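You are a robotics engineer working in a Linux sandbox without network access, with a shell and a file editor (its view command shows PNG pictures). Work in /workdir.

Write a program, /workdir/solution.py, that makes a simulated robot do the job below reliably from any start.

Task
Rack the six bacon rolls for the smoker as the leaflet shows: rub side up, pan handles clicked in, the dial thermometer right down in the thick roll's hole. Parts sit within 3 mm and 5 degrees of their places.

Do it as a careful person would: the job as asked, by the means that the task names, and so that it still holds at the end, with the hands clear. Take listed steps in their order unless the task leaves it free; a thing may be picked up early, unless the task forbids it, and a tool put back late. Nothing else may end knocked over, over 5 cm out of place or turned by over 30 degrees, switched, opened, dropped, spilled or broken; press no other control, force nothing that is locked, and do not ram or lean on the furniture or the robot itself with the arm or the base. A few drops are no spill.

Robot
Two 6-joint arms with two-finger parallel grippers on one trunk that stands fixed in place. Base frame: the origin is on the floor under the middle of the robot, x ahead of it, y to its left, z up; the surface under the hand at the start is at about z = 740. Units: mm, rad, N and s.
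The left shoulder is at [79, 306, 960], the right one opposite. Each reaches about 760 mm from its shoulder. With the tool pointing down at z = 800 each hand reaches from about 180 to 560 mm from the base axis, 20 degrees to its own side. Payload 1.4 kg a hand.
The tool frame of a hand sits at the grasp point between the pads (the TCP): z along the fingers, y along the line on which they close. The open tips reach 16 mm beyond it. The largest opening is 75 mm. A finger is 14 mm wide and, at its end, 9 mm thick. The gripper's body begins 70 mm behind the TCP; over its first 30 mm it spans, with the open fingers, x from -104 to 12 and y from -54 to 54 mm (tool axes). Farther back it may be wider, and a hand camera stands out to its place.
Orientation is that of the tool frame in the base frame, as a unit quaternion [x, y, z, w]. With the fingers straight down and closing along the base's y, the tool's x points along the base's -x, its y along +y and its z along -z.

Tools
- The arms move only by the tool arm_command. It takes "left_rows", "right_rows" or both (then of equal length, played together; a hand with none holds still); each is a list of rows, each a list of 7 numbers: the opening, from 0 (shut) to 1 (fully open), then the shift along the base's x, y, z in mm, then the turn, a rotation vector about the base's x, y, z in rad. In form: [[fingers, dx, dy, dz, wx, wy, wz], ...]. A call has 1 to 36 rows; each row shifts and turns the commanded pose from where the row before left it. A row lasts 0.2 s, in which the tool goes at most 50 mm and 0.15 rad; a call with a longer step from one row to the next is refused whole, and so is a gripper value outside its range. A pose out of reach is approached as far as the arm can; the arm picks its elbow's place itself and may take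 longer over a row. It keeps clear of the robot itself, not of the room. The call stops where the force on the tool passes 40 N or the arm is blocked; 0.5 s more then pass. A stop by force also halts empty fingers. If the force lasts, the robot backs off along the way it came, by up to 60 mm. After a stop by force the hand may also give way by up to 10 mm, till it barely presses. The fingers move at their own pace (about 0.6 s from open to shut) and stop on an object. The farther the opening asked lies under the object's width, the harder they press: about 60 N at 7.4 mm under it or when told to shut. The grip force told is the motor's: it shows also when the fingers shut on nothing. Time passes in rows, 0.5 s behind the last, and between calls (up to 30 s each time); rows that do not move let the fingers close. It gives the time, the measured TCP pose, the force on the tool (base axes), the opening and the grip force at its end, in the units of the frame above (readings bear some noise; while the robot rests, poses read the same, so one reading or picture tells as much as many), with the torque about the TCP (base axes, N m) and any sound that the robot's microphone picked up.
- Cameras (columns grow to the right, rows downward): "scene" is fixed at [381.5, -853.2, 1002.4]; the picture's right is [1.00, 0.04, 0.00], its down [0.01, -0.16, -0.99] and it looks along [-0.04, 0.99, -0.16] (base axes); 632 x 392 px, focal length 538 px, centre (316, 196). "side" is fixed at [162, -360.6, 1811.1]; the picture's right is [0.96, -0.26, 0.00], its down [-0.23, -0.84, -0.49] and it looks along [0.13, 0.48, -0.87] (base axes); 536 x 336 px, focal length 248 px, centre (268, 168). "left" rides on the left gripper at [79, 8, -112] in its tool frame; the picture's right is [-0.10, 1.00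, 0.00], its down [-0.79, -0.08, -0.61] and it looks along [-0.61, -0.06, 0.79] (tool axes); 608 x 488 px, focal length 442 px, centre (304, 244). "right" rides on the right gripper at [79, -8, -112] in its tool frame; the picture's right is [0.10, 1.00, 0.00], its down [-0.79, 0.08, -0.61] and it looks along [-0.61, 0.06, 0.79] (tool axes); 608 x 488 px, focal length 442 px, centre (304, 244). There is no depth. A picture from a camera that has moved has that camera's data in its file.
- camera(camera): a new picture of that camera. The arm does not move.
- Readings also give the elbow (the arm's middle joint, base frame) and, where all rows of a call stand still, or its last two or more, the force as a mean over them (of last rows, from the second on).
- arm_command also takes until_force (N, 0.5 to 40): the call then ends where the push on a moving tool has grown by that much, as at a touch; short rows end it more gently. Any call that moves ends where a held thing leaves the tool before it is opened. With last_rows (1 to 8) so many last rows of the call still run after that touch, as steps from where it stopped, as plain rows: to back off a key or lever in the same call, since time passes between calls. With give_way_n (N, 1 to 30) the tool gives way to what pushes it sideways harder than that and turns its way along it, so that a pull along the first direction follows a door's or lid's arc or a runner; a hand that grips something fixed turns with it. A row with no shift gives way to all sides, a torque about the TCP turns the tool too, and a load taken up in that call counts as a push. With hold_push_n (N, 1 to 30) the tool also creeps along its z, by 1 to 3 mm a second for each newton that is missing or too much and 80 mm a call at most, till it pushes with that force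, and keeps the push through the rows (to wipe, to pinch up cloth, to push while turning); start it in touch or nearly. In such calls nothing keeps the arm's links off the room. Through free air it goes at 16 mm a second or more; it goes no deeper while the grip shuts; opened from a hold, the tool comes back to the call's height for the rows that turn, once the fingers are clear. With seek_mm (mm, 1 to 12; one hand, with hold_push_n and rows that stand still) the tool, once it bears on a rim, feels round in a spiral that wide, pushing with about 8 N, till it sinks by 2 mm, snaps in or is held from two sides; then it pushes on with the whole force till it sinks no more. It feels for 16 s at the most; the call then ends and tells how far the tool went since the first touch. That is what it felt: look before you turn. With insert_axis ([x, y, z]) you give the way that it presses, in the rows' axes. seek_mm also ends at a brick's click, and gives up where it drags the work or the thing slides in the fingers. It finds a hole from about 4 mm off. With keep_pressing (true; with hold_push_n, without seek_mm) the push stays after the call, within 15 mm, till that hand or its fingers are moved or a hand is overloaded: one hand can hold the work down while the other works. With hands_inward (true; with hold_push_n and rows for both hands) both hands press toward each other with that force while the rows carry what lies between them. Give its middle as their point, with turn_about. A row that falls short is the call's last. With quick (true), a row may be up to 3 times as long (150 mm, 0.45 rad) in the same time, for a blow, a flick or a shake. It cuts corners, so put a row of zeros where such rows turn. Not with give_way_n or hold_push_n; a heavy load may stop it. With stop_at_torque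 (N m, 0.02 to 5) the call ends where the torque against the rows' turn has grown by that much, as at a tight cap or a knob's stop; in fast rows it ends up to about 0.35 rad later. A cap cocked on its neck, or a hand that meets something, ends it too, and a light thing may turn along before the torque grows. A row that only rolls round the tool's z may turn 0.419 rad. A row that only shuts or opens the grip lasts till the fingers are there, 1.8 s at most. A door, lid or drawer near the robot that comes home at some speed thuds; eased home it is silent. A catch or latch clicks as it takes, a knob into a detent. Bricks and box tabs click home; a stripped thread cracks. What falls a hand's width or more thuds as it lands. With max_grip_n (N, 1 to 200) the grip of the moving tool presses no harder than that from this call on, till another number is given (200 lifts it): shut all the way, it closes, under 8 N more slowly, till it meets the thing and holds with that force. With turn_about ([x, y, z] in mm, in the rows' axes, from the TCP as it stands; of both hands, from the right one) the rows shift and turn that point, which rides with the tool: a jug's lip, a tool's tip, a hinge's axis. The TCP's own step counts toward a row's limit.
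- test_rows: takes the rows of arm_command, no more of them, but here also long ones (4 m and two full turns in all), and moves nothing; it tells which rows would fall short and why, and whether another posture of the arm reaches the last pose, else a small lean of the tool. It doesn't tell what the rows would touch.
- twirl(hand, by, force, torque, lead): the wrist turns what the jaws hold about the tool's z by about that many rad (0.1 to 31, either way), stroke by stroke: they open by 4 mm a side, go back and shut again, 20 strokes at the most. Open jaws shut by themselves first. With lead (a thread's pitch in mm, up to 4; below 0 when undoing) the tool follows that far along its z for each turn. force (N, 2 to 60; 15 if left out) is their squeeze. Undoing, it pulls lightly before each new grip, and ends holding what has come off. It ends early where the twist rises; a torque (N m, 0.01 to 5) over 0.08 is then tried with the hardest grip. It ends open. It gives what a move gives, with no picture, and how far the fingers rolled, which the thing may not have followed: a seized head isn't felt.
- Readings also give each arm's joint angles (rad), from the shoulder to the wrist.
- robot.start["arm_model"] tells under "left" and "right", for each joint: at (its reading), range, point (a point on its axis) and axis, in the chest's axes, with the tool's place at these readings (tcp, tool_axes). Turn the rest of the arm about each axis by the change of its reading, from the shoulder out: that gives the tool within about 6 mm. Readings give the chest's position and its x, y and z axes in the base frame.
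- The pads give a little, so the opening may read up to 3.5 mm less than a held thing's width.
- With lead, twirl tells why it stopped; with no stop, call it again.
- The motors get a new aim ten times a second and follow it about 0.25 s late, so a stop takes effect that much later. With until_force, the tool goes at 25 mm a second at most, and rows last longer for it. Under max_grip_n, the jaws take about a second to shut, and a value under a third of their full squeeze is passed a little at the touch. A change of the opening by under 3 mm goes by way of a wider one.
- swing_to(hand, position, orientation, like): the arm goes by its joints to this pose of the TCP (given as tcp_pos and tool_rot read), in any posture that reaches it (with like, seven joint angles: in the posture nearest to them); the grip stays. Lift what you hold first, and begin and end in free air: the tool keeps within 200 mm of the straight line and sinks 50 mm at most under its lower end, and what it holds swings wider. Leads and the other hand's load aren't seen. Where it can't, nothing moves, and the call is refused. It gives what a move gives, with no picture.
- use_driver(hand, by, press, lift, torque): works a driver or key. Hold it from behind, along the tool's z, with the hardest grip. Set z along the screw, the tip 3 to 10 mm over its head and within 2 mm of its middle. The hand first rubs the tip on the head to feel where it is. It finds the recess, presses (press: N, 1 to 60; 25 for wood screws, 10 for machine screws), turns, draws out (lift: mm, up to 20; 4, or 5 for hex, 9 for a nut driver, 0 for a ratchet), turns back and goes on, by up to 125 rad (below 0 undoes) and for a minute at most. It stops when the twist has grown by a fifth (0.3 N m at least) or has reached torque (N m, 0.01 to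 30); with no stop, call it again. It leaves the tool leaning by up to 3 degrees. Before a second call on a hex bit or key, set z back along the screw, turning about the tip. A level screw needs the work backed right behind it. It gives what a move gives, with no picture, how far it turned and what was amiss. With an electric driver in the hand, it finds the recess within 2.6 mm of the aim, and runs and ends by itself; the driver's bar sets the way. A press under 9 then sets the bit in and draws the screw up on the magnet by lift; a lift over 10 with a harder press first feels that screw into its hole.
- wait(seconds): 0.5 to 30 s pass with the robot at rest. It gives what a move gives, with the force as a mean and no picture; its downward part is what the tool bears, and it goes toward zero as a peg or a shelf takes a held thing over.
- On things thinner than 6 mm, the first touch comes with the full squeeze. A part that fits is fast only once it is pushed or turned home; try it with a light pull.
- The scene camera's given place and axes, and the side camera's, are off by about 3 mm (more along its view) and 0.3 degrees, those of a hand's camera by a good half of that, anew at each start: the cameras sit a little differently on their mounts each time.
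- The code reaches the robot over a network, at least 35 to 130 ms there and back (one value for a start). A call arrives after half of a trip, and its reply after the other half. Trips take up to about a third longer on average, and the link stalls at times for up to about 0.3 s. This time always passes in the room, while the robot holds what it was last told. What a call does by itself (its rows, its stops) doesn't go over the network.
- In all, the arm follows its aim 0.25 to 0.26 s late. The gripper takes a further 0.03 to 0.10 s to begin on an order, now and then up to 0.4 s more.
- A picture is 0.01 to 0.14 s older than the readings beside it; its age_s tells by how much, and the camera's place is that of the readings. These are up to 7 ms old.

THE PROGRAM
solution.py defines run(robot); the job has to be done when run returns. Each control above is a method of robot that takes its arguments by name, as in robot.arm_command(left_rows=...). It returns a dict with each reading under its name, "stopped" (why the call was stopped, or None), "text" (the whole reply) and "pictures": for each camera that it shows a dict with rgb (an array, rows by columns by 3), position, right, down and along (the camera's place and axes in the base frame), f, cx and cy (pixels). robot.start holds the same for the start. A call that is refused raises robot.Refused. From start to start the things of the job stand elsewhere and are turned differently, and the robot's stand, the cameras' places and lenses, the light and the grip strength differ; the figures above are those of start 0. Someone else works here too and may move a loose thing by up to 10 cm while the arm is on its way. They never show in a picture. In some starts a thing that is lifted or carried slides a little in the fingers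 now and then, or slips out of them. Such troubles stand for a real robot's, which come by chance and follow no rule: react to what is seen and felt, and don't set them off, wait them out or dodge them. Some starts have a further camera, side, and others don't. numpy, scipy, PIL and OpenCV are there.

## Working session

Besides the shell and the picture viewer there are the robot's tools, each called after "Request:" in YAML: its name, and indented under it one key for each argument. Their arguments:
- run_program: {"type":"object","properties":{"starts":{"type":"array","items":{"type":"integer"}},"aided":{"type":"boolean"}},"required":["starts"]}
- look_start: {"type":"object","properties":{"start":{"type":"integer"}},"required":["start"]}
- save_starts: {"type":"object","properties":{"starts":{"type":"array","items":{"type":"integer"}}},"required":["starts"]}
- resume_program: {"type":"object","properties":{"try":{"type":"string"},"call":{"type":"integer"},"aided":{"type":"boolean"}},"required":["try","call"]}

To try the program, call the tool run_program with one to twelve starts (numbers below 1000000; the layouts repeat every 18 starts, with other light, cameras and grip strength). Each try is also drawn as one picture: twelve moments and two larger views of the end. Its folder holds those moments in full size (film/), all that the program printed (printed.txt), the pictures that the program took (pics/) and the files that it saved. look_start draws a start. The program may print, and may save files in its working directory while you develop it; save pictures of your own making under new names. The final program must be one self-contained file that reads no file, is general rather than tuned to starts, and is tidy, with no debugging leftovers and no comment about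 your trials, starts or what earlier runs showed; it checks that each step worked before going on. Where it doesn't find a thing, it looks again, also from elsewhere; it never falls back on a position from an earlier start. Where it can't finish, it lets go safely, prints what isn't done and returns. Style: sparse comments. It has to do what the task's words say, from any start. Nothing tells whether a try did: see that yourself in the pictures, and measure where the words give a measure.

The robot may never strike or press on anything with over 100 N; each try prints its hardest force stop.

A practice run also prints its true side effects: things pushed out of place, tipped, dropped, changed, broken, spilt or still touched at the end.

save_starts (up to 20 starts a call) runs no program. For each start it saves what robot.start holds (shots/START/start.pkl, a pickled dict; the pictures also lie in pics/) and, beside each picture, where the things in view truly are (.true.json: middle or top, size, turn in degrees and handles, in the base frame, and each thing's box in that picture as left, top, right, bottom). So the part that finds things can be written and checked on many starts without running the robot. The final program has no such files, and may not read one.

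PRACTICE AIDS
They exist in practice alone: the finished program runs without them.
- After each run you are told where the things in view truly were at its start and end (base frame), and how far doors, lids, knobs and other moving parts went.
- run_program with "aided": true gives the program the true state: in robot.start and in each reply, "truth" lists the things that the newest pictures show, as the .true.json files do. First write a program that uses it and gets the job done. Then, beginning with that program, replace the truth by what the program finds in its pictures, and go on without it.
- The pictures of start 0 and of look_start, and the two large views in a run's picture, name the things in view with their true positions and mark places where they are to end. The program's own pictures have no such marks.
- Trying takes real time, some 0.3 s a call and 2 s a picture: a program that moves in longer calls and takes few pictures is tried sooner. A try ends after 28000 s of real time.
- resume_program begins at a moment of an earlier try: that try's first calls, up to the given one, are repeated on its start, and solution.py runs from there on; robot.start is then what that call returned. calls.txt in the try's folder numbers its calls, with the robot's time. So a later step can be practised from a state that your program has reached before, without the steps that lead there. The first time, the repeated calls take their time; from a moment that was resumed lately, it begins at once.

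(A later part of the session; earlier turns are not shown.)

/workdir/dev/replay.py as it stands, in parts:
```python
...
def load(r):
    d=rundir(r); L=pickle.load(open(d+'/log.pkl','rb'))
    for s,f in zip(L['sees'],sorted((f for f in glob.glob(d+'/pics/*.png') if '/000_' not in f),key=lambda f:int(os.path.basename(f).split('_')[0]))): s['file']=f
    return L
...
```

View /workdir/runs/050_start508/film.png

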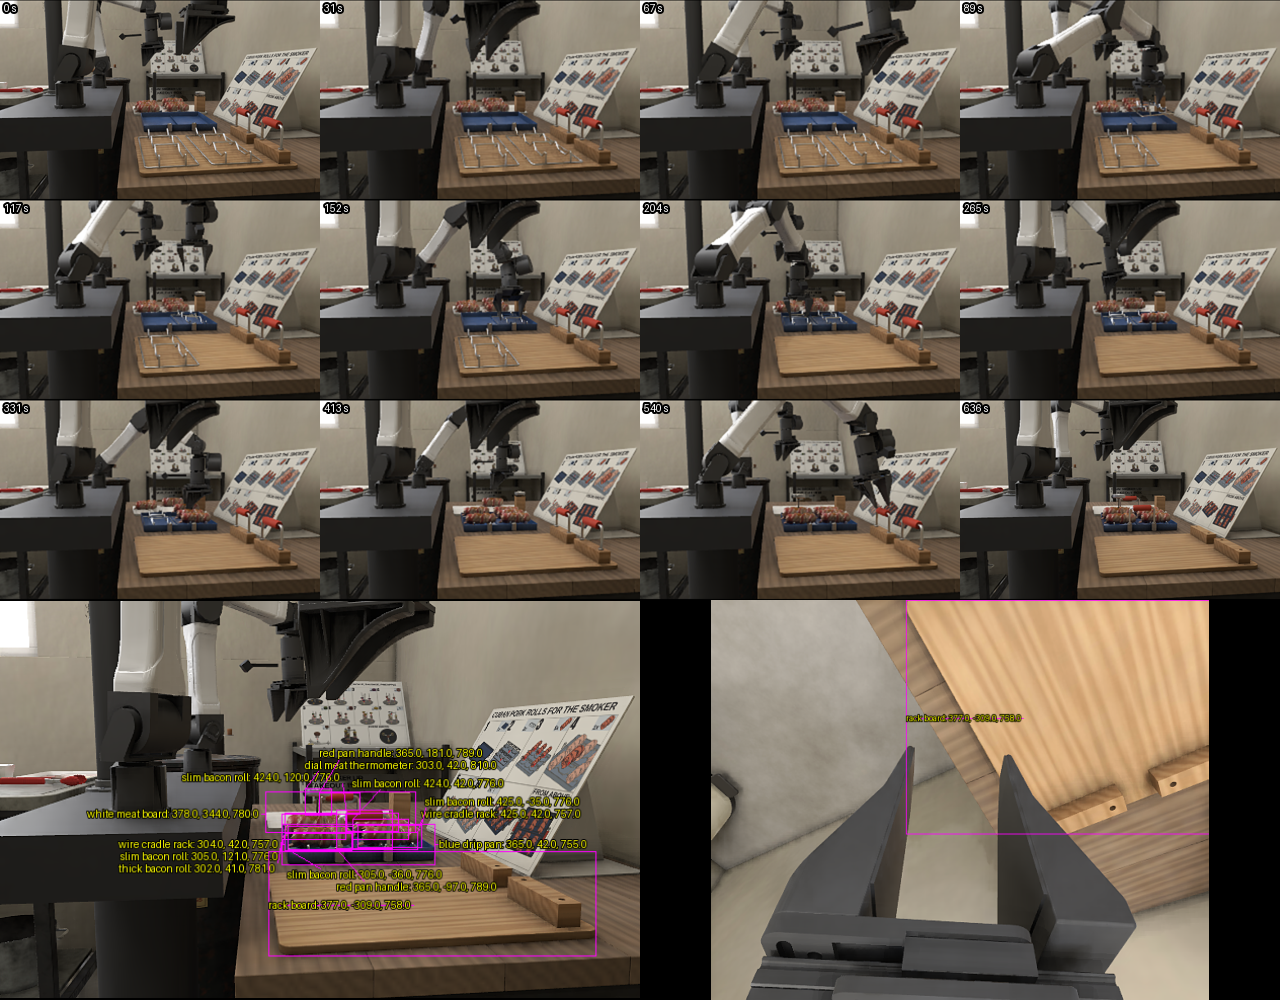

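Request:
run_program:
  starts: [512,513,514,515,516,517,518,519,520,521,522,523]

```text
start 512: the program ran to its end; ended at 573 s after 338 calls; force stops 0; side effects: none; picture: runs/051_start512/film.png
truly, at the start (base frame, mm): blue drip pan middle [465.0, -8.0, 755.0], turned -90.0 degrees; wire cradle rack middle [367.0, -349.0, 763.0], turned -88.0 degrees; wire cradle rack middle [504.0, -344.0, 763.0], turned -88.0 degrees; slim bacon roll middle [349.0, 398.0, 768.0], turned -94.0 degrees; slim bacon roll middle [355.0, 301.0, 768.0], turned -93.0 degrees; slim bacon roll middle [358.0, 219.0, 768.0], turned -89.0 degrees; slim bacon roll middle [492.0, 218.0, 768.0], turned -92.0 degrees; slim bacon roll middle [494.0, 297.0, 768.0], turned -87.0 degrees; thick bacon roll middle [538.0, 448.0, 769.0], turned -31.0 degrees; dial meat thermometer middle [592.0, 210.0, 798.0], turned -90.0 degrees; red pan handle middle [598.0, -267.0, 795.0], turned 2.0 degrees; red pan handle middle [603.0, -416.0, 795.0], turned 2.0 degrees; rack board middle [464.0, -346.0, 758.0], turned -88.0 degrees; white meat board middle [457.0, 300.0, 780.0], turned -90.0 degrees
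truly, at the end (base frame, mm): blue drip pan middle [465.0, -8.0, 755.0], turned -90.0 degrees; wire cradle rack middle [405.0, -9.0, 757.0], turned -90.0 degrees; wire cradle rack middle [526.0, -9.0, 757.0], turned -90.0 degrees; slim bacon roll middle [405.0, 70.0, 776.0], turned -90.0 degrees; slim bacon roll middle [406.0, -86.0, 776.0], turned -90.0 degrees; slim bacon roll middle [525.0, -8.0, 776.0], turned -90.0 degrees; slim bacon roll middle [526.0, -85.0, 776.0], turned -89.0 degrees; slim bacon roll middle [526.0, 70.0, 776.0], turned -90.0 degrees; thick bacon roll middle [405.0, -9.0, 781.0], turned -90.0 degrees; dial meat thermometer middle [404.0, -8.0, 810.0], turned -60.0 degrees; red pan handle middle [465.0, 131.0, 789.0], turned 90.0 degrees; red pan handle middle [465.0, -147.0, 789.0], turned 90.0 degrees; rack board middle [464.0, -346.0, 758.0], turned -88.0 degrees; white meat board middle [457.0, 300.0, 780.0], turned -90.0 degrees; smoker lid middle [61.0, 799.0, 872.0], turned to -0.0 degrees (shut 0.0, open 102.0)
truly, parts that move: smoker lid turns from 0 (shut) to 102 (open) degrees: -0 at the start, -0 to -0 on the way, -0 at the end; brown takeout box right inner wall turns from 90 (shut) to 0 (open) degrees: 0 at the start, 0 to 0 on the way, 0 at the end; brown takeout box right front ear turns from 90 (shut) to 0 (open) degrees: -0 at the start, -0 to -0 on the way, -0 at the end

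start 513: the program ran to its end; ended at 563 s after 325 calls; force stops 0; side effects: none; picture: runs/051_start513/film.png
truly, at the start (base frame, mm): blue drip pan middle [465.0, -8.0, 755.0], turned -90.0 degrees; wire cradle rack middle [374.0, -340.0, 763.0], turned -93.0 degrees; wire cradle rack middle [511.0, -347.0, 763.0], turned -93.0 degrees; slim bacon roll middle [383.0, 428.0, 765.0], turned 124.0 degrees; slim bacon roll middle [378.0, 292.0, 768.0], turned -93.0 degrees; slim bacon roll middle [381.0, 210.0, 768.0], turned -89.0 degrees; slim bacon roll middle [515.0, 210.0, 768.0], turned -92.0 degrees; slim bacon roll middle [517.0, 289.0, 768.0], turned -87.0 degrees; thick bacon roll middle [520.0, 372.0, 773.0], turned -91.0 degrees; dial meat thermometer middle [615.0, 202.0, 798.0], turned -90.0 degrees; red pan handle middle [611.0, -277.0, 795.0], turned -3.0 degrees; red pan handle middle [604.0, -426.0, 795.0], turned -3.0 degrees; white meat board middle [480.0, 292.0, 780.0], turned -90.0 degrees
truly, at the end (base frame, mm): blue drip pan middle [465.0, -8.0, 755.0], turned -90.0 degrees; wire cradle rack middle [404.0, -7.0, 757.0], turned -90.0 degrees; wire cradle rack middle [525.0, -8.0, 757.0], turned -90.0 degrees; slim bacon roll middle [405.0, 71.0, 776.0], turned -91.0 degrees; slim bacon roll middle [406.0, -84.0, 776.0], turned -90.0 degrees; slim bacon roll middle [525.0, -8.0, 776.0], turned -90.0 degrees; slim bacon roll middle [525.0, -86.0, 776.0], turned -90.0 degrees; slim bacon roll middle [525.0, 69.0, 776.0], turned -90.0 degrees; thick bacon roll middle [403.0, -8.0, 781.0], turned -90.0 degrees; dial meat thermometer middle [405.0, -7.0, 810.0], turned -105.0 degrees; red pan handle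 middle [465.0, -147.0, 789.0], turned 90.0 degrees; red pan handle middle [465.0, 131.0, 789.0], turned 90.0 degrees; rack board middle [471.0, -345.0, 758.0], turned -93.0 degrees; white meat board middle [480.0, 292.0, 780.0], turned -90.0 degrees; smoker lid middle [61.0, 799.0, 872.0], turned to -0.0 degrees (shut 0.0, open 102.0)
truly, parts that move: smoker lid turns from 0 (shut) to 102 (open) degrees: -0 at the start, -0 to -0 on the way, -0 at the end
far rack: the rack has moved

start 514: the program ran to its end; ended at 612 s after 325 calls; force stops 0; side effects: none; picture: runs/051_start514/film.png
truly, at the start (base frame, mm): blue drip pan middle [365.0, 42.0, 755.0], turned -90.0 degrees; wire cradle rack middle [272.0, -282.0, 763.0], turned -87.0 degrees; wire cradle rack middle [410.0, -275.0, 763.0], turned -87.0 degrees; slim bacon roll middle [272.0, 446.0, 768.0], turned -91.0 degrees; slim bacon roll middle [266.0, 365.0, 768.0], turned -96.0 degrees; slim bacon roll middle [264.0, 283.0, 768.0], turned -92.0 degrees; slim bacon roll middle [397.0, 274.0, 768.0], turned -95.0 degrees; slim bacon roll middle [404.0, 353.0, 768.0], turned -90.0 degrees; thick bacon roll middle [441.0, 513.0, 763.0], turned -107.0 degrees; dial meat thermometer middle [497.0, 261.0, 798.0], turned -93.0 degrees; red pan handle middle [502.0, -196.0, 795.0], turned 3.0 degrees; red pan handle middle [509.0, -346.0, 795.0], turned 3.0 degrees; white meat board middle [367.0, 358.0, 780.0], turned -93.0 degrees; rack board middle [370.0, -277.0, 758.0], turned -87.0 degrees
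truly, at the end (base frame, mm): blue drip pan middle [365.0, 42.0, 755.0], turned -90.0 degrees; wire cradle rack middle [425.0, 41.0, 757.0], turned -90.0 degrees; wire cradle rack middle [304.0, 42.0, 757.0], turned -90.0 degrees; slim bacon roll middle [305.0, 119.0, 776.0], turned -90.0 degrees; slim bacon roll middle [304.0, -35.0, 776.0], turned -90.0 degrees; slim bacon roll middle [426.0, 42.0, 776.0], turned -90.0 degrees; slim bacon roll middle [425.0, -37.0, 776.0], turned -90.0 degrees; slim bacon roll middle [425.0, 119.0, 776.0], turned -90.0 degrees; thick bacon roll middle [304.0, 42.0, 781.0], turned -90.0 degrees; dial meat thermometer middle [303.0, 41.0, 810.0], turned 132.0 degrees; red pan handle middle [365.0, 181.0, 789.0], turned 90.0 degrees; red pan handle middle [365.0, -97.0, 789.0], turned 90.0 degrees; white meat board middle [367.0, 358.0, 780.0], turned -93.0 degrees; rack board middle [370.0, -277.0, 758.0], turned -87.0 degrees
far rack: the rack has moved
thick roll: the thick roll slipped out

start 515: the program ran to its end; ended at 821 s after 482 calls; force stops 0; side effects: none; picture: runs/051_start515/film.png
truly, at the start (base frame, mm): blue drip pan middle [515.0, 42.0, 755.0], turned -90.0 degrees; wire cradle rack middle [413.0, -287.0, 763.0], turned -89.0 degrees; wire cradle rack middle [550.0, -285.0, 763.0], turned -89.0 degrees; slim bacon roll middle [391.0, 451.0, 768.0], turned -63.0 degrees; slim bacon roll middle [425.0, 338.0, 768.0], turned -91.0 degrees; slim bacon roll middle [431.0, 256.0, 768.0], turned -87.0 degrees; slim bacon roll middle [565.0, 262.0, 768.0], turned -90.0 degrees; slim bacon roll middle [564.0, 341.0, 768.0], turned -85.0 degrees; thick bacon roll middle [582.0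, 487.0, 770.0], turned -3.0 degrees; dial meat thermometer middle [665.0, 258.0, 798.0], turned -88.0 degrees; red pan handle middle [645.0, -208.0, 795.0], turned 1.0 degrees; red pan handle middle [648.0, -358.0, 795.0], turned 1.0 degrees; white meat board middle [527.0, 342.0, 780.0], turned -88.0 degrees
truly, at the end (base frame, mm): blue drip pan middle [515.0, 42.0, 755.0], turned -90.0 degrees; wire cradle rack middle [455.0, 41.0, 757.0], turned -90.0 degrees; wire cradle rack middle [575.0, 44.0, 757.0], turned -90.0 degrees; slim bacon roll middle [455.0, 120.0, 776.0], turned -91.0 degrees; slim bacon roll middle [456.0, -37.0, 776.0], turned -90.0 degrees; slim bacon roll middle [576.0, 44.0, 776.0], turned -91.0 degrees; slim bacon roll middle [577.0, -36.0, 776.0], turned -90.0 degrees; slim bacon roll middle [577.0, 121.0, 776.0], turned -90.0 degrees; thick bacon roll middle [456.0, 42.0, 781.0], turned -89.0 degrees; dial meat thermometer middle [455.0, 41.0, 810.0], turned 165.0 degrees; red pan handle middle [515.0, -97.0, 789.0], turned -90.0 degrees; red pan handle middle [515.0, 181.0, 789.0], turned 90.0 degrees; white meat board middle [527.0, 342.0, 780.0], turned -88.0 degrees; rack board middle [510.0, -285.0, 758.0], turned -89.0 degrees
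truly, parts that move: smoker lid turns from 0 (shut) to 102 (open) degrees: -0 at the start, -0 to -0 on the way, -0 at the end; smoker chimney cap turns from 0 (shut) to 100 (open) degrees: 100 at the start, 100 to 100 on the way, 100 at the end
near rack: the rack slipped out
near rack: the hand does not get there
far right roll: it does not sit right
far middle roll: it does not sit right
far middle roll: it does not sit right
thick roll: the thick roll slipped out

start 516: the program ran to its end; ended at 640 s after 360 calls; force stops 0; side effects: none; picture: runs/051_start516/film.png
truly, at the start (base frame, mm): blue drip pan middle [415.0, -8.0, 755.0], turned -90.0 degrees; wire cradle rack middle [334.0, -313.0, 763.0], turned -90.0 degrees; wire cradle rack middle [472.0, -312.0, 763.0], turned -90.0 degrees; slim bacon roll middle [347.0, 488.0, 760.0], turned -12.0 degrees; slim bacon roll middle [321.0, 313.0, 768.0], turned -91.0 degrees; slim bacon roll middle [327.0, 231.0, 768.0], turned -87.0 degrees; slim bacon roll middle [461.0, 236.0, 768.0], turned -90.0 degrees; slim bacon roll middle [460.0, 315.0, 768.0], turned -85.0 degrees; thick bacon roll middle [527.0, 493.0, 767.0], turned 83.0 degrees; dial meat thermometer middle [561.0, 232.0, 798.0], turned -88.0 degrees; red pan handle middle [568.0, -237.0, 795.0], turned 0.0 degrees; red pan handle middle [568.0, -387.0, 795.0], turned 0.0 degrees; rack board middle [432.0, -312.0, 758.0], turned -90.0 degrees; white meat board middle [423.0, 317.0, 780.0], turned -88.0 degrees
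truly, at the end (base frame, mm): blue drip pan middle [415.0, -8.0, 755.0], turned -90.0 degrees; wire cradle rack middle [353.0, -7.0, 757.0], turned -90.0 degrees; wire cradle rack middle [474.0, -7.0, 757.0], turned -90.0 degrees; slim bacon roll middle [353.0, 70.0, 776.0], turned -91.0 degrees; slim bacon roll middle [354.0, -85.0, 776.0], turned -90.0 degrees; slim bacon roll middle [475.0, -87.0, 776.0], turned -91.0 degrees; slim bacon roll middle [474.0, -7.0, 776.0], turned -90.0 degrees; slim bacon roll middle [475.0, 71.0, 776.0], turned -90.0 degrees; thick bacon roll middle [352.0, -8.0, 781.0], turned -90.0 degrees; dial meat thermometer middle [353.0, -7.0, 810.0], turned -58.0 degrees; red pan handle middle [415.0, 131.0, 789.0], turned 90.0 degrees; red pan handle middle [415.0, -147.0, 789.0], turned -90.0 degrees; white meat board middle [423.0, 317.0, 780.0], turned -88.0 degrees; rack board middle [432.0, -312.0, 758.0], turned -90.0 degrees
truly, parts that move: smoker lid turns from 0 (shut) to 102 (open) degrees: -0 at the start, -0 to -0 on the way, -0 at the end; brown takeout box right front ear turns from 90 (shut) to 0 (open) degrees: -0 at the start, -0 to -0 on the way, -0 at the end; brown takeout box right outer wall turns from 90 (shut) to 0 (open) degrees: 0 at the start, 0 to 0 on the way, 0 at the end; brown takeout box front wall turns from 90 (shut) to 0 (open) degrees: 0 at the start, 0 to 0 on the way, 0 at the end
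far rack: it is out of place

start 517: the program ran to its end; ended at 550 s after 301 calls; force stops 0; side effects: none; picture: runs/051_start517/film.png
truly, at the start (base frame, mm): blue drip pan middle [415.0, -58.0, 755.0], turned -90.0 degrees; wire cradle rack middle [323.0, -377.0, 763.0], turned -89.0 degrees; wire cradle rack middle [461.0, -375.0, 763.0], turned -89.0 degrees; slim bacon roll middle [345.0, 360.0, 768.0], turned -34.0 degrees; slim bacon roll middle [322.0, 266.0, 768.0], turned -94.0 degrees; slim bacon roll middle [324.0, 184.0, 768.0], turned -90.0 degrees; slim bacon roll middle [458.0, 183.0, 768.0], turned -93.0 degrees; slim bacon roll middle [461.0, 262.0, 768.0], turned -88.0 degrees; thick bacon roll middle [488.0, 369.0, 773.0], turned -101.0 degrees; dial meat thermometer middle [558.0, 174.0, 798.0], turned -91.0 degrees; red pan handle middle [556.0, -299.0, 795.0], turned 1.0 degrees; red pan handle middle [558.0, -449.0, 795.0], turned 1.0 degrees; rack board middle [421.0, -376.0, 758.0], turned -89.0 degrees; white meat board middle [424.0, 265.0, 780.0], turned -91.0 degrees
truly, at the end (base frame, mm): blue drip pan middle [415.0, -58.0, 755.0], turned -90.0 degrees; wire cradle rack middle [354.0, -58.0, 757.0], turned -90.0 degrees; wire cradle rack middle [474.0, -58.0, 757.0], turned -90.0 degrees; slim bacon roll middle [354.0, 21.0, 776.0], turned -90.0 degrees; slim bacon roll middle [355.0, -135.0, 776.0], turned -90.0 degrees; slim bacon roll middle [475.0, -57.0, 776.0], turned -90.0 degrees; slim bacon roll middle [475.0, -135.0, 776.0], turned -90.0 degrees; slim bacon roll middle [475.0, 20.0, 776.0], turned -90.0 degrees; thick bacon roll middle [354.0, -58.0, 781.0], turned -90.0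 degrees; dial meat thermometer middle [355.0, -57.0, 810.0], turned -91.0 degrees; red pan handle middle [415.0, 81.0, 789.0], turned 90.0 degrees; red pan handle middle [415.0, -197.0, 789.0], turned -90.0 degrees; rack board middle [421.0, -376.0, 758.0], turned -89.0 degrees; white meat board middle [424.0, 265.0, 780.0], turned -91.0 degrees; smoker lid middle [11.0, 749.0, 872.0], turned to -0.0 degrees (shut 0.0, open 102.0)
truly, parts that move: smoker lid turns from 0 (shut) to 102 (open) degrees: -0 at the start, -0 to -0 on the way, -0 at the end; smoker chimney cap turns from 0 (shut) to 100 (open) degrees: 100 at the start, 100 to 100 on the way, 100 at the end
far right roll: the slim roll slipped out

start 518: the program ran to its end; ended at 634 s after 363 calls; force stops 0; side effects: none; picture: runs/051_start518/film.png
truly, at the start (base frame, mm): blue drip pan middle [465.0, 42.0, 755.0], turned -90.0 degrees; wire cradle rack middle [372.0, -270.0, 763.0], turned -89.0 degrees; wire cradle rack middle [510.0, -266.0, 763.0], turned -89.0 degrees; slim bacon roll middle [341.0, 449.0, 768.0], turned 79.0 degrees; slim bacon roll middle [368.0, 363.0, 768.0], turned -95.0 degrees; slim bacon roll middle [368.0, 281.0, 768.0], turned -91.0 degrees; slim bacon roll middle [502.0, 276.0, 768.0], turned -94.0 degrees; slim bacon roll middle [507.0, 355.0, 768.0], turned -89.0 degrees; thick bacon roll middle [540.0, 522.0, 767.0], turned -57.0 degrees; dial meat thermometer middle [602.0, 265.0, 798.0], turned -92.0 degrees; red pan handle middle [604.0, -189.0, 795.0], turned 1.0 degrees; red pan handle middle [608.0, -339.0, 795.0], turned 1.0 degrees; white meat board middle [470.0, 359.0, 780.0], turned -92.0 degrees; rack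 board middle [470.0, -267.0, 758.0], turned -89.0 degrees
truly, at the end (base frame, mm): blue drip pan middle [465.0, 42.0, 755.0], turned -90.0 degrees; wire cradle rack middle [406.0, 41.0, 757.0], turned -90.0 degrees; wire cradle rack middle [525.0, 42.0, 757.0], turned -90.0 degrees; slim bacon roll middle [406.0, 120.0, 776.0], turned -90.0 degrees; slim bacon roll middle [405.0, -37.0, 776.0], turned -90.0 degrees; slim bacon roll middle [525.0, 42.0, 776.0], turned -90.0 degrees; slim bacon roll middle [525.0, -36.0, 776.0], turned -90.0 degrees; slim bacon roll middle [525.0, 120.0, 776.0], turned -90.0 degrees; thick bacon roll middle [405.0, 42.0, 781.0], turned -91.0 degrees; dial meat thermometer middle [404.0, 41.0, 810.0], turned 164.0 degrees; red pan handle middle [465.0, -97.0, 789.0], turned 89.0 degrees; red pan handle middle [465.0, 181.0, 789.0], turned 90.0 degrees; white meat board middle [470.0, 359.0, 780.0], turned -92.0 degrees; rack board middle [470.0, -267.0, 758.0], turned -89.0 degrees
far rack: it does not sit right

start 519: the program ran to its end; ended at 1003 s after 410 calls; force stops 0; side effects: none; picture: runs/051_start519/film.png
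truly, at the start (base frame, mm): blue drip pan middle [415.0, -8.0, 755.0], turned -90.0 degrees; wire cradle rack middle [320.0, -324.0, 763.0], turned -91.0 degrees; wire cradle rack middle [458.0, -328.0, 763.0], turned -91.0 degrees; slim bacon roll middle [361.0, 416.0, 768.0], turned 19.0 degrees; slim bacon roll middle [316.0, 317.0, 768.0], turned -98.0 degrees; slim bacon roll middle [312.0, 235.0, 768.0], turned -94.0 degrees; slim bacon roll middle [446.0, 224.0, 768.0], turned -97.0 degrees; slim bacon roll middle [454.0, 302.0, 768.0], turned -92.0 degrees; thick bacon roll middle [502.0, 415.0, 773.0], turned 132.0 degrees; dial meat thermometer middle [552.0, 178.0, 765.0], turned 86.0 degrees; red pan handle middle [556.0, -255.0, 795.0], turned -1.0 degrees; red pan handle middle [552.0, -405.0, 795.0], turned -1.0 degrees; rack board middle [418.0, -327.0, 758.0], turned -91.0 degrees; white meat board middle [418.0, 308.0, 780.0], turned -95.0 degrees
truly, at the end (base frame, mm): blue drip pan middle [415.0, -8.0, 755.0], turned -90.0 degrees; wire cradle rack middle [356.0, -8.0, 757.0], turned -90.0 degrees; wire cradle rack middle [476.0, -9.0, 757.0], turned -90.0 degrees; slim bacon roll middle [355.0, 69.0, 776.0], turned -90.0 degrees; slim bacon roll middle [356.0, -85.0, 776.0], turned -90.0 degrees; slim bacon roll middle [476.0, 70.0, 776.0], turned -89.0 degrees; slim bacon roll middle [476.0, -85.0, 776.0], turned -90.0 degrees; slim bacon roll middle [476.0, -9.0, 776.0], turned -90.0 degrees; thick bacon roll middle [356.0, -8.0, 781.0], turned -90.0 degrees; dial meat thermometer middle [354.0, -7.0, 810.0], turned -42.0 degrees; red pan handle middle [415.0, 131.0, 789.0], turned 90.0 degrees; red pan handle middle [415.0,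 -147.0, 789.0], turned -90.0 degrees; rack board middle [418.0, -327.0, 758.0], turned -91.0 degrees; white meat board middle [418.0, 308.0, 780.0], turned -95.0 degrees
truly, parts that move: brown takeout box right inner wall turns from 90 (shut) to 0 (open) degrees: 0 at the start, 0 to 0 on the way, 0 at the end; brown takeout box front wall turns from 90 (shut) to 0 (open) degrees: 0 at the start, 0 to 0 on the way, 0 at the end; brown takeout box right front ear turns from 90 (shut) to 0 (open) degrees: -0 at the start, -0 to -0 on the way, -0 at the end; smoker lid turns from 0 (shut) to 102 (open) degrees: -0 at the start, -0 to -0 on the way, -0 at the end; smoker chimney cap turns from 0 (shut) to 100 (open) degrees: 100 at the start, 100 to 100 on the way, 100 at the end
far middle roll: the slim roll has moved

start 520: the program ran to its end; ended at 1035 s after 596 calls; force stops 0; side effects: none; picture: runs/051_start520/film.png
truly, at the start (base frame, mm): blue drip pan middle [515.0, 92.0, 755.0], turned -90.0 degrees; wire cradle rack middle [415.0, -264.0, 763.0], turned -89.0 degrees; wire cradle rack middle [553.0, -262.0, 763.0], turned -89.0 degrees; slim bacon roll middle [397.0, 522.0, 767.0], turned 160.0 degrees; slim bacon roll middle [413.0, 392.0, 768.0], turned -90.0 degrees; slim bacon roll middle [420.0, 311.0, 768.0], turned -86.0 degrees; slim bacon roll middle [554.0, 317.0, 768.0], turned -89.0 degrees; slim bacon roll middle [552.0, 396.0, 768.0], turned -84.0 degrees; thick bacon roll middle [619.0, 575.0, 767.0], turned -103.0 degrees; dial meat thermometer middle [654.0, 314.0, 798.0], turned -87.0 degrees; red pan handle middle [647.0, -185.0, 795.0], turned 1.0 degrees; red pan handle middle [650.0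, -335.0, 795.0], turned 1.0 degrees; white meat board middle [515.0, 397.0, 780.0], turned -87.0 degrees; rack board middle [513.0, -262.0, 758.0], turned -89.0 degrees
truly, at the end (base frame, mm): blue drip pan middle [515.0, 92.0, 755.0], turned -90.0 degrees; wire cradle rack middle [456.0, 92.0, 757.0], turned -90.0 degrees; wire cradle rack middle [574.0, 91.0, 757.0], turned -90.0 degrees; slim bacon roll middle [455.0, 169.0, 776.0], turned -90.0 degrees; slim bacon roll middle [454.0, 14.0, 776.0], turned -90.0 degrees; slim bacon roll middle [575.0, 91.0, 776.0], turned -90.0 degrees; slim bacon roll middle [575.0, 13.0, 776.0], turned -89.0 degrees; slim bacon roll middle [574.0, 169.0, 776.0], turned -90.0 degrees; thick bacon roll middle [456.0, 93.0, 781.0], turned -90.0 degrees; dial meat thermometer middle [455.0, 92.0, 810.0], turned 171.0 degrees; red pan handle middle [515.0, -47.0, 789.0], turned 90.0 degrees; red pan handle middle [515.0, 231.0, 789.0], turned 90.0 degrees; white meat board middle [515.0, 397.0, 780.0], turned -87.0 degrees; rack board middle [513.0, -262.0, 758.0], turned -89.0 degrees
truly, parts that move: brown takeout box right inner wall turns from 90 (shut) to 0 (open) degrees: 0 at the start, 0 to 0 on the way, 0 at the end; brown takeout box front wall turns from 90 (shut) to 0 (open) degrees: 0 at the start, 0 to 0 on the way, 0 at the end; brown takeout box left front ear turns from 90 (shut) to 0 (open) degrees: -0 at the start, -0 to -0 on the way, -0 at the end; brown takeout box right front ear turns from 90 (shut) to 0 (open) degrees: -0 at the start, -0 to -0 on the way, -0 at the end; brown takeout box left inner wall turns from 90 (shut) to 0 (open) degrees: 0 at the start, 0 to 0 on the way, 0 at the end
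far right roll: it does not sit right
far middle roll: it does not sit right
far middle roll: the slim roll is gone
thick roll: something has moved

start 521: the program ran to its end; ended at 534 s after 297 calls; force stops 0; side effects: none; picture: runs/051_start521/film.png
truly, at the start (base frame, mm): blue drip pan middle [415.0, -8.0, 755.0], turned -90.0 degrees; wire cradle rack middle [329.0, -322.0, 763.0], turned -87.0 degrees; wire cradle rack middle [467.0, -315.0, 763.0], turned -87.0 degrees; slim bacon roll middle [359.0, 409.0, 768.0], turned -6.0 degrees; slim bacon roll middle [315.0, 304.0, 768.0], turned -98.0 degrees; slim bacon roll middle [311.0, 222.0, 768.0], turned -94.0 degrees; slim bacon roll middle [445.0, 211.0, 768.0], turned -97.0 degrees; slim bacon roll middle [453.0, 290.0, 768.0], turned -92.0 degrees; thick bacon roll middle [507.0, 400.0, 773.0], turned -166.0 degrees; dial meat thermometer middle [544.0, 195.0, 798.0], turned -95.0 degrees; red pan handle middle [560.0, -236.0, 795.0], turned 3.0 degrees; red pan handle middle [566.0, -386.0, 795.0], turned 3.0 degrees; white meat board middle [417.0, 296.0, 780.0], turned -95.0 degrees; rack board middle [427.0, -317.0, 758.0], turned -87.0 degrees
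truly, at the end (base frame, mm): blue drip pan middle [415.0, -8.0, 755.0], turned -90.0 degrees; wire cradle rack middle [355.0, -9.0, 757.0], turned -90.0 degrees; wire cradle rack middle [474.0, -9.0, 757.0], turned -90.0 degrees; slim bacon roll middle [356.0, 70.0, 776.0], turned -90.0 degrees; slim bacon roll middle [356.0, -87.0, 776.0], turned -89.0 degrees; slim bacon roll middle [474.0, -8.0, 776.0], turned -90.0 degrees; slim bacon roll middle [475.0, -85.0, 776.0], turned -89.0 degrees; slim bacon roll middle [474.0, 70.0, 776.0], turned -90.0 degrees; thick bacon roll middle [355.0, -9.0, 781.0], turned -90.0 degrees; dial meat thermometer middle [354.0, -8.0, 810.0], turned -66.0 degrees; red pan handle middle [415.0, 131.0, 789.0], turned 90.0 degrees; red pan handle middle [415.0, -147.0, 789.0], turned 90.0 degrees; white meat board middle [417.0, 296.0, 780.0], turned -95.0 degrees; rack board middle [427.0, -317.0, 758.0], turned -87.0 degrees
far rack: it does not sit right

start 522: the program ran to its end; ended at 600 s after 341 calls; force stops 0; side effects: none; picture: runs/051_start522/film.png
truly, at the start (base frame, mm): blue drip pan middle [415.0, 92.0, 755.0], turned -90.0 degrees; wire cradle rack middle [322.0, -240.0, 763.0], turned -89.0 degrees; wire cradle rack middle [460.0, -237.0, 763.0], turned -89.0 degrees; slim bacon roll middle [339.0, 527.0, 766.0], turned -10.0 degrees; slim bacon roll middle [328.0, 392.0, 768.0], turned -93.0 degrees; slim bacon roll middle [331.0, 310.0, 768.0], turned -89.0 degrees; slim bacon roll middle [465.0, 310.0, 768.0], turned -92.0 degrees; slim bacon roll middle [467.0, 389.0, 768.0], turned -87.0 degrees; thick bacon roll middle [541.0, 547.0, 767.0], turned -78.0 degrees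; dial meat thermometer middle [565.0, 302.0, 798.0], turned -90.0 degrees; red pan handle middle [555.0, -160.0, 795.0], turned 1.0 degrees; red pan handle middle [558.0, -310.0, 795.0], turned 1.0 degrees; white meat board middle [430.0, 392.0, 780.0], turned -90.0 degrees; rack board middle [420.0, -238.0, 758.0], turned -89.0 degrees
truly, at the end (base frame, mm): blue drip pan middle [415.0, 92.0, 755.0], turned -90.0 degrees; wire cradle rack middle [354.0, 92.0, 757.0], turned -90.0 degrees; wire cradle rack middle [474.0, 92.0, 757.0], turned -90.0 degrees; slim bacon roll middle [354.0, 170.0, 776.0], turned -90.0 degrees; slim bacon roll middle [354.0, 15.0, 776.0], turned -90.0 degrees; slim bacon roll middle [474.0, 92.0, 776.0], turned -90.0 degrees; slim bacon roll middle [474.0, 14.0, 776.0], turned -90.0 degrees; slim bacon roll middle [474.0, 169.0, 776.0], turned -90.0 degrees; thick bacon roll middle [355.0, 92.0, 781.0], turned -90.0 degrees; dial meat thermometer middle [353.0, 91.0, 810.0], turned 133.0 degrees; red pan handle middle [415.0, 231.0, 789.0], turned 90.0 degrees; red pan handle middle [415.0, -47.0, 789.0], turned 90.0 degrees; white meat board middle [430.0, 392.0, 780.0], turned -90.0 degrees; rack board middle [420.0, -238.0, 758.0], turned -89.0 degrees
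thick roll: it does not sit right

start 523: the program ran to its end; ended at 580 s after 301 calls; force stops 0; side effects: none; picture: runs/051_start523/film.png
truly, at the start (base frame, mm): blue drip pan middle [415.0, 42.0, 755.0], turned -90.0 degrees; wire cradle rack middle [327.0, -275.0, 763.0], turned -90.0 degrees; wire cradle rack middle [465.0, -274.0, 763.0], turned -90.0 degrees; slim bacon roll middle [295.0, 459.0, 768.0], turned -79.0 degrees; slim bacon roll middle [328.0, 342.0, 768.0], turned -93.0 degrees; slim bacon roll middle [331.0, 260.0, 768.0], turned -89.0 degrees; slim bacon roll middle [465.0, 260.0, 768.0], turned -92.0 degrees; slim bacon roll middle [467.0, 339.0, 768.0], turned -87.0 degrees; thick bacon roll middle [488.0, 501.0, 767.0], turned -64.0 degrees; dial meat thermometer middle [565.0, 252.0, 798.0], turned -90.0 degrees; red pan handle middle [561.0, -198.0, 795.0], turned 0.0 degrees; red pan handle middle [562.0, -348.0, 795.0], turned 0.0 degrees; white meat board middle [430.0, 342.0, 780.0], turned -90.0 degrees; rack board middle [425.0, -274.0, 758.0], turned -90.0 degrees
truly, at the end (base frame, mm): blue drip pan middle [415.0, 42.0, 755.0], turned -90.0 degrees; wire cradle rack middle [354.0, 42.0, 757.0], turned -90.0 degrees; wire cradle rack middle [474.0, 41.0, 757.0], turned -90.0 degrees; slim bacon roll middle [355.0, 121.0, 776.0], turned -89.0 degrees; slim bacon roll middle [354.0, -36.0, 776.0], turned -90.0 degrees; slim bacon roll middle [474.0, 41.0, 776.0], turned -90.0 degrees; slim bacon roll middle [476.0, -36.0, 776.0], turned -90.0 degrees; slim bacon roll middle [473.0, 120.0, 776.0], turned -90.0 degrees; thick bacon roll middle [354.0, 40.0, 781.0], turned -91.0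 degrees; dial meat thermometer middle [354.0, 41.0, 810.0], turned -45.0 degrees; red pan handle middle [415.0, -97.0, 789.0], turned 90.0 degrees; red pan handle middle [415.0, 181.0, 789.0], turned 90.0 degrees; white meat board middle [430.0, 342.0, 780.0], turned -90.0 degrees; rack board middle [425.0, -274.0, 758.0], turned -90.0 degrees
```

```bash
cd /workdir && cat > tmp/t95.py <<'E'
import sys,glob,cv2,numpy as np
ims=[]
for d in sorted(glob.glob(f'runs/{sys.argv[1]}_*')):
    f=sorted(glob.glob(d+'/pics/*_left.png'))[-1]
    im=cv2.resize(cv2.imread(f)[:400,50:560],None,fx=.75,fy=.75,interpolation=cv2.INTER_AREA)
    cv2.putText(im,d[-3:],(5,20),0,.7,(0,255,255),2); ims.append(im)
while len(ims)%4: ims.append(0*ims[0])
cv2.imwrite(sys.argv[2],np.vstack([np.hstack(ims[i:i+4]) for i in range(0,len(ims),4)]))
E
python tmp/t95.py 050 tmp/e50.png; python tmp/t95.py 051 tmp/e51.png
```

```text
(no output)
```

View /workdir/tmp/e51.png

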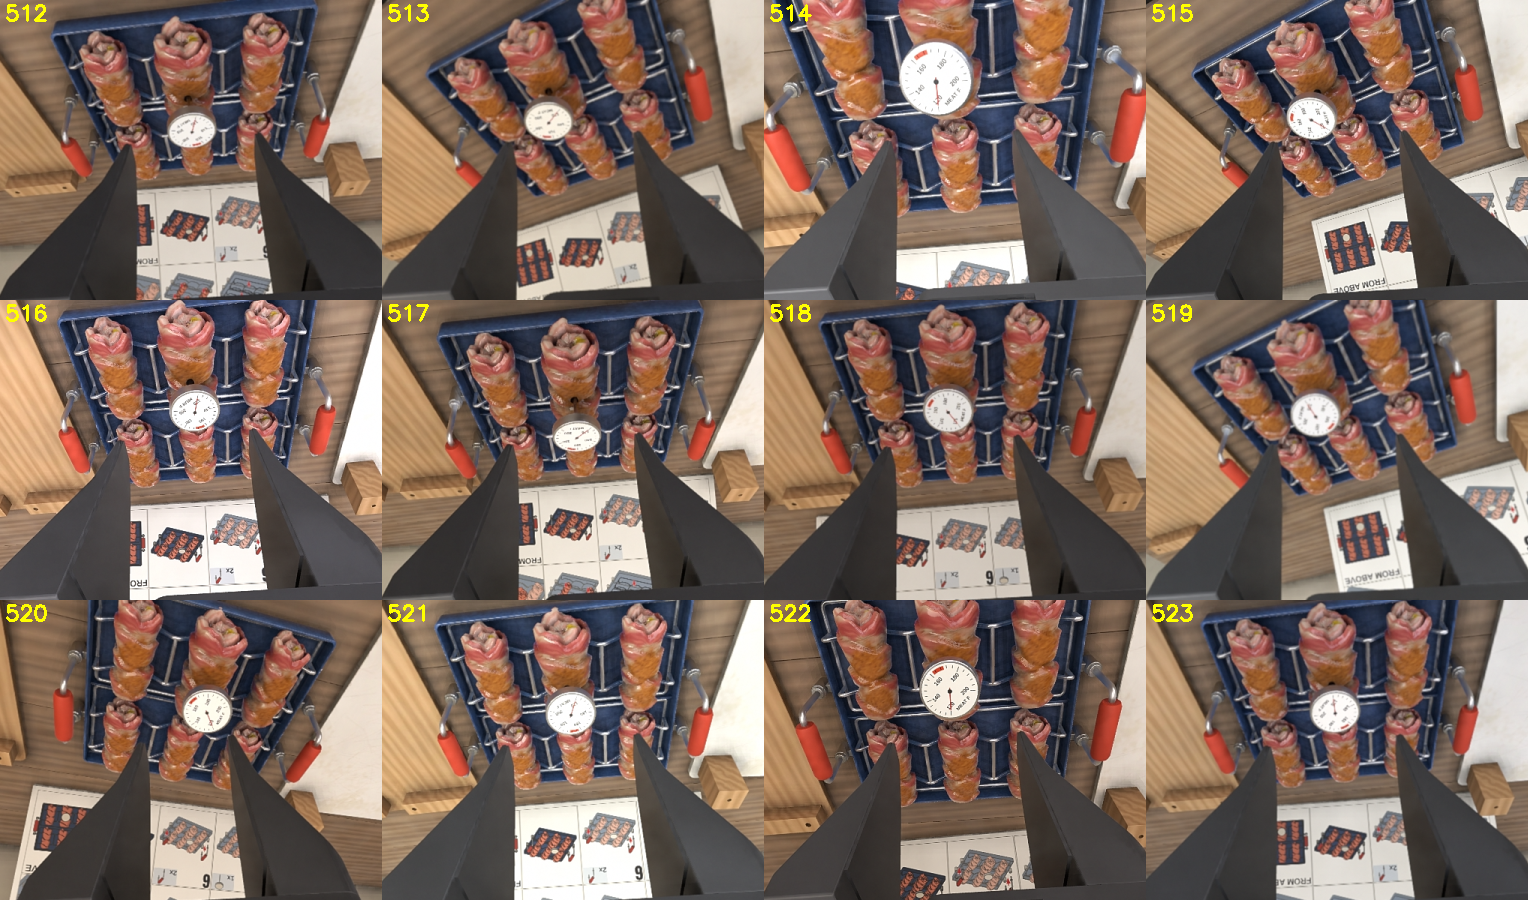

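View /workdir/tmp/e50.png

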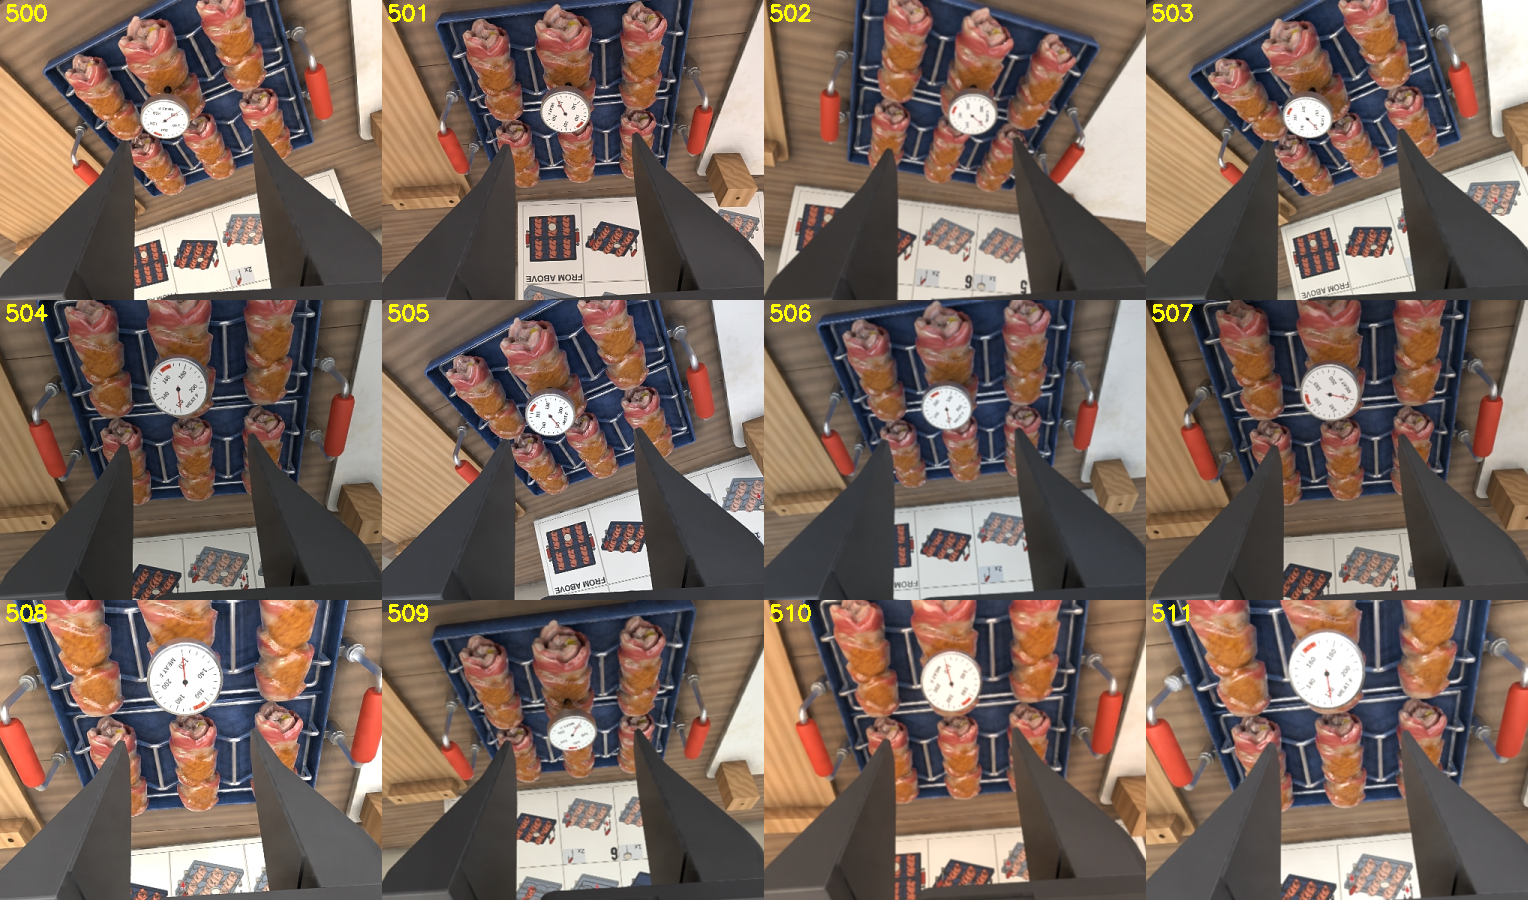

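```bash
cd /workdir && ls tmp/*.png | head -100 | tr '\n' ' '; ls dev pics start0/pics | head -80; python - <<'E'
import json,glob
f=glob.glob('shots/0/**/*.true.json',recursive=True); print(f)
d=json.load(open(f[0])); print(json.dumps(d)[:2500])
E
```

```text
tmp/e50.png tmp/e51.png tmp/left0.png tmp/left1.png tmp/m.png tmp/m1.png tmp/m2.png tmp/right0.png tmp/right1.png tmp/scene0.png tmp/scene1.png tmp/side0.png tmp/side1.png dev:
ba.py
build.py
ed.py
explore_head.py
final.py
geo.py
kin0.py
layouts.py
main.py
rackshift.py
replay.py
resume.py
roll.txt
rollbuild.py
rolldata.py
rolleval.py
rollfit.py
rolltable.py
rolltilt.py
seg.sh
sfm.py
tail.py
track.py
util.py

pics:

start0/pics:
000_left.json
000_left.png
000_right.json
000_right.png
000_scene.json
000_scene.png
000_side.json
000_side.png
['shots/0/pics/000_side.true.json', 'shots/0/pics/000_scene.true.json', 'shots/0/pics/000_right.true.json', 'shots/0/pics/000_left.true.json']
{"time_s": 0.0, "things": [{"name": "blue drip pan", "centre": [415.0, 92.0, 755.0], "size": [293.0, 246.0, 30.0], "yaw": -90.0, "tilt": 0, "foot_top_z": [740.0, 770.0], "box": [268, 156, 328, 217]}, {"name": "wire cradle rack", "centre": [322.0, -240.0, 763.0], "size": [242.0, 114.0, 27.0], "yaw": -89.0, "tilt": 0, "foot_top_z": [750.0, 777.0], "box": [275, 230, 321, 298]}, {"name": "wire cradle rack", "centre": [460.0, -237.0, 763.0], "size": [242.0, 114.0, 27.0], "yaw": -89.0, "tilt": 0, "foot_top_z": [750.0, 777.0], "box": [305, 221, 353, 287]}, {"name": "slim bacon roll", "centre": [339.0, 527.0, 766.0], "size": [43.0, 102.0, 36.0], "yaw": -10.0, "tilt": 11, "foot_top_z": [738.0, 793.0], "box": [251, 111, 260, 127]}, {"name": "slim bacon roll", "centre": [328.0, 392.0, 768.0], "size": [43.0, 102.0, 36.0], "yaw": -93.0, "tilt": 0, "foot_top_z":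 [750.0, 786.0], "box": [248, 132, 268, 143]}, {"name": "slim bacon roll", "centre": [331.0, 310.0, 768.0], "size": [43.0, 102.0, 36.0], "yaw": -89.0, "tilt": 0, "foot_top_z": [750.0, 786.0], "box": [253, 146, 263, 156]}, {"name": "slim bacon roll", "centre": [465.0, 310.0, 768.0], "size": [43.0, 102.0, 36.0], "yaw": -92.0, "tilt": 0, "foot_top_z": [750.0, 786.0], "box": [292, 139, 299, 148]}, {"name": "slim bacon roll", "centre": [467.0, 389.0, 768.0], "size": [43.0, 102.0, 36.0], "yaw": -87.0, "tilt": 0, "foot_top_z": [750.0, 786.0]}, {"name": "thick bacon roll", "centre": [541.0, 547.0, 767.0], "size": [54.0, 108.0, 46.0], "yaw": -78.0, "tilt": 39, "foot_top_z": [732.0, 802.0], "box": [279, 102, 299, 115]}, {"name": "dial meat thermometer", "centre": [565.0, 302.0, 798.0], "size": [47.0, 47.0, 81.0], "yaw": -90.0, "tilt": 0, "foot_top_z": [758.0, 839.0], "box": [305, 129, 315, 138]}, {"name": "red pan handle", "centre": [555.0, -160.0, 795.0], "size": [19.0, 92.0, 82.0], "yaw": 1.0, "tilt": 0, "foot_top_z": [754.0, 835.0], "box": [338, 214, 352, 237]}, {"name": "red pan handle", "centre": [558.0, -310.0, 795.0], "size": [19.0, 92.0, 82.0], "yaw": 1.0, "tilt": 0, "foot_top_z": [754.0, 835.0], "box": [354, 249, 370, 274]}, {"name": "white meat board", "centre": [430.0, 392.0, 780.0], "size": [245.0, 330.0, 80.0], "yaw": -90.0, "tilt": 0, "foot_top_z": [740.0, 820.0], "box": [243, 113, 315, 162]}, {"name": "rack board", "centre": [420.0, -238.0, 758.0], "size": [280.0, 330.0, 36.0], "yaw": -89.0, "tilt": 0, "foot_top_z": [740.0, 776.0], "box": [272, 213, 370, 304]}]}
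```

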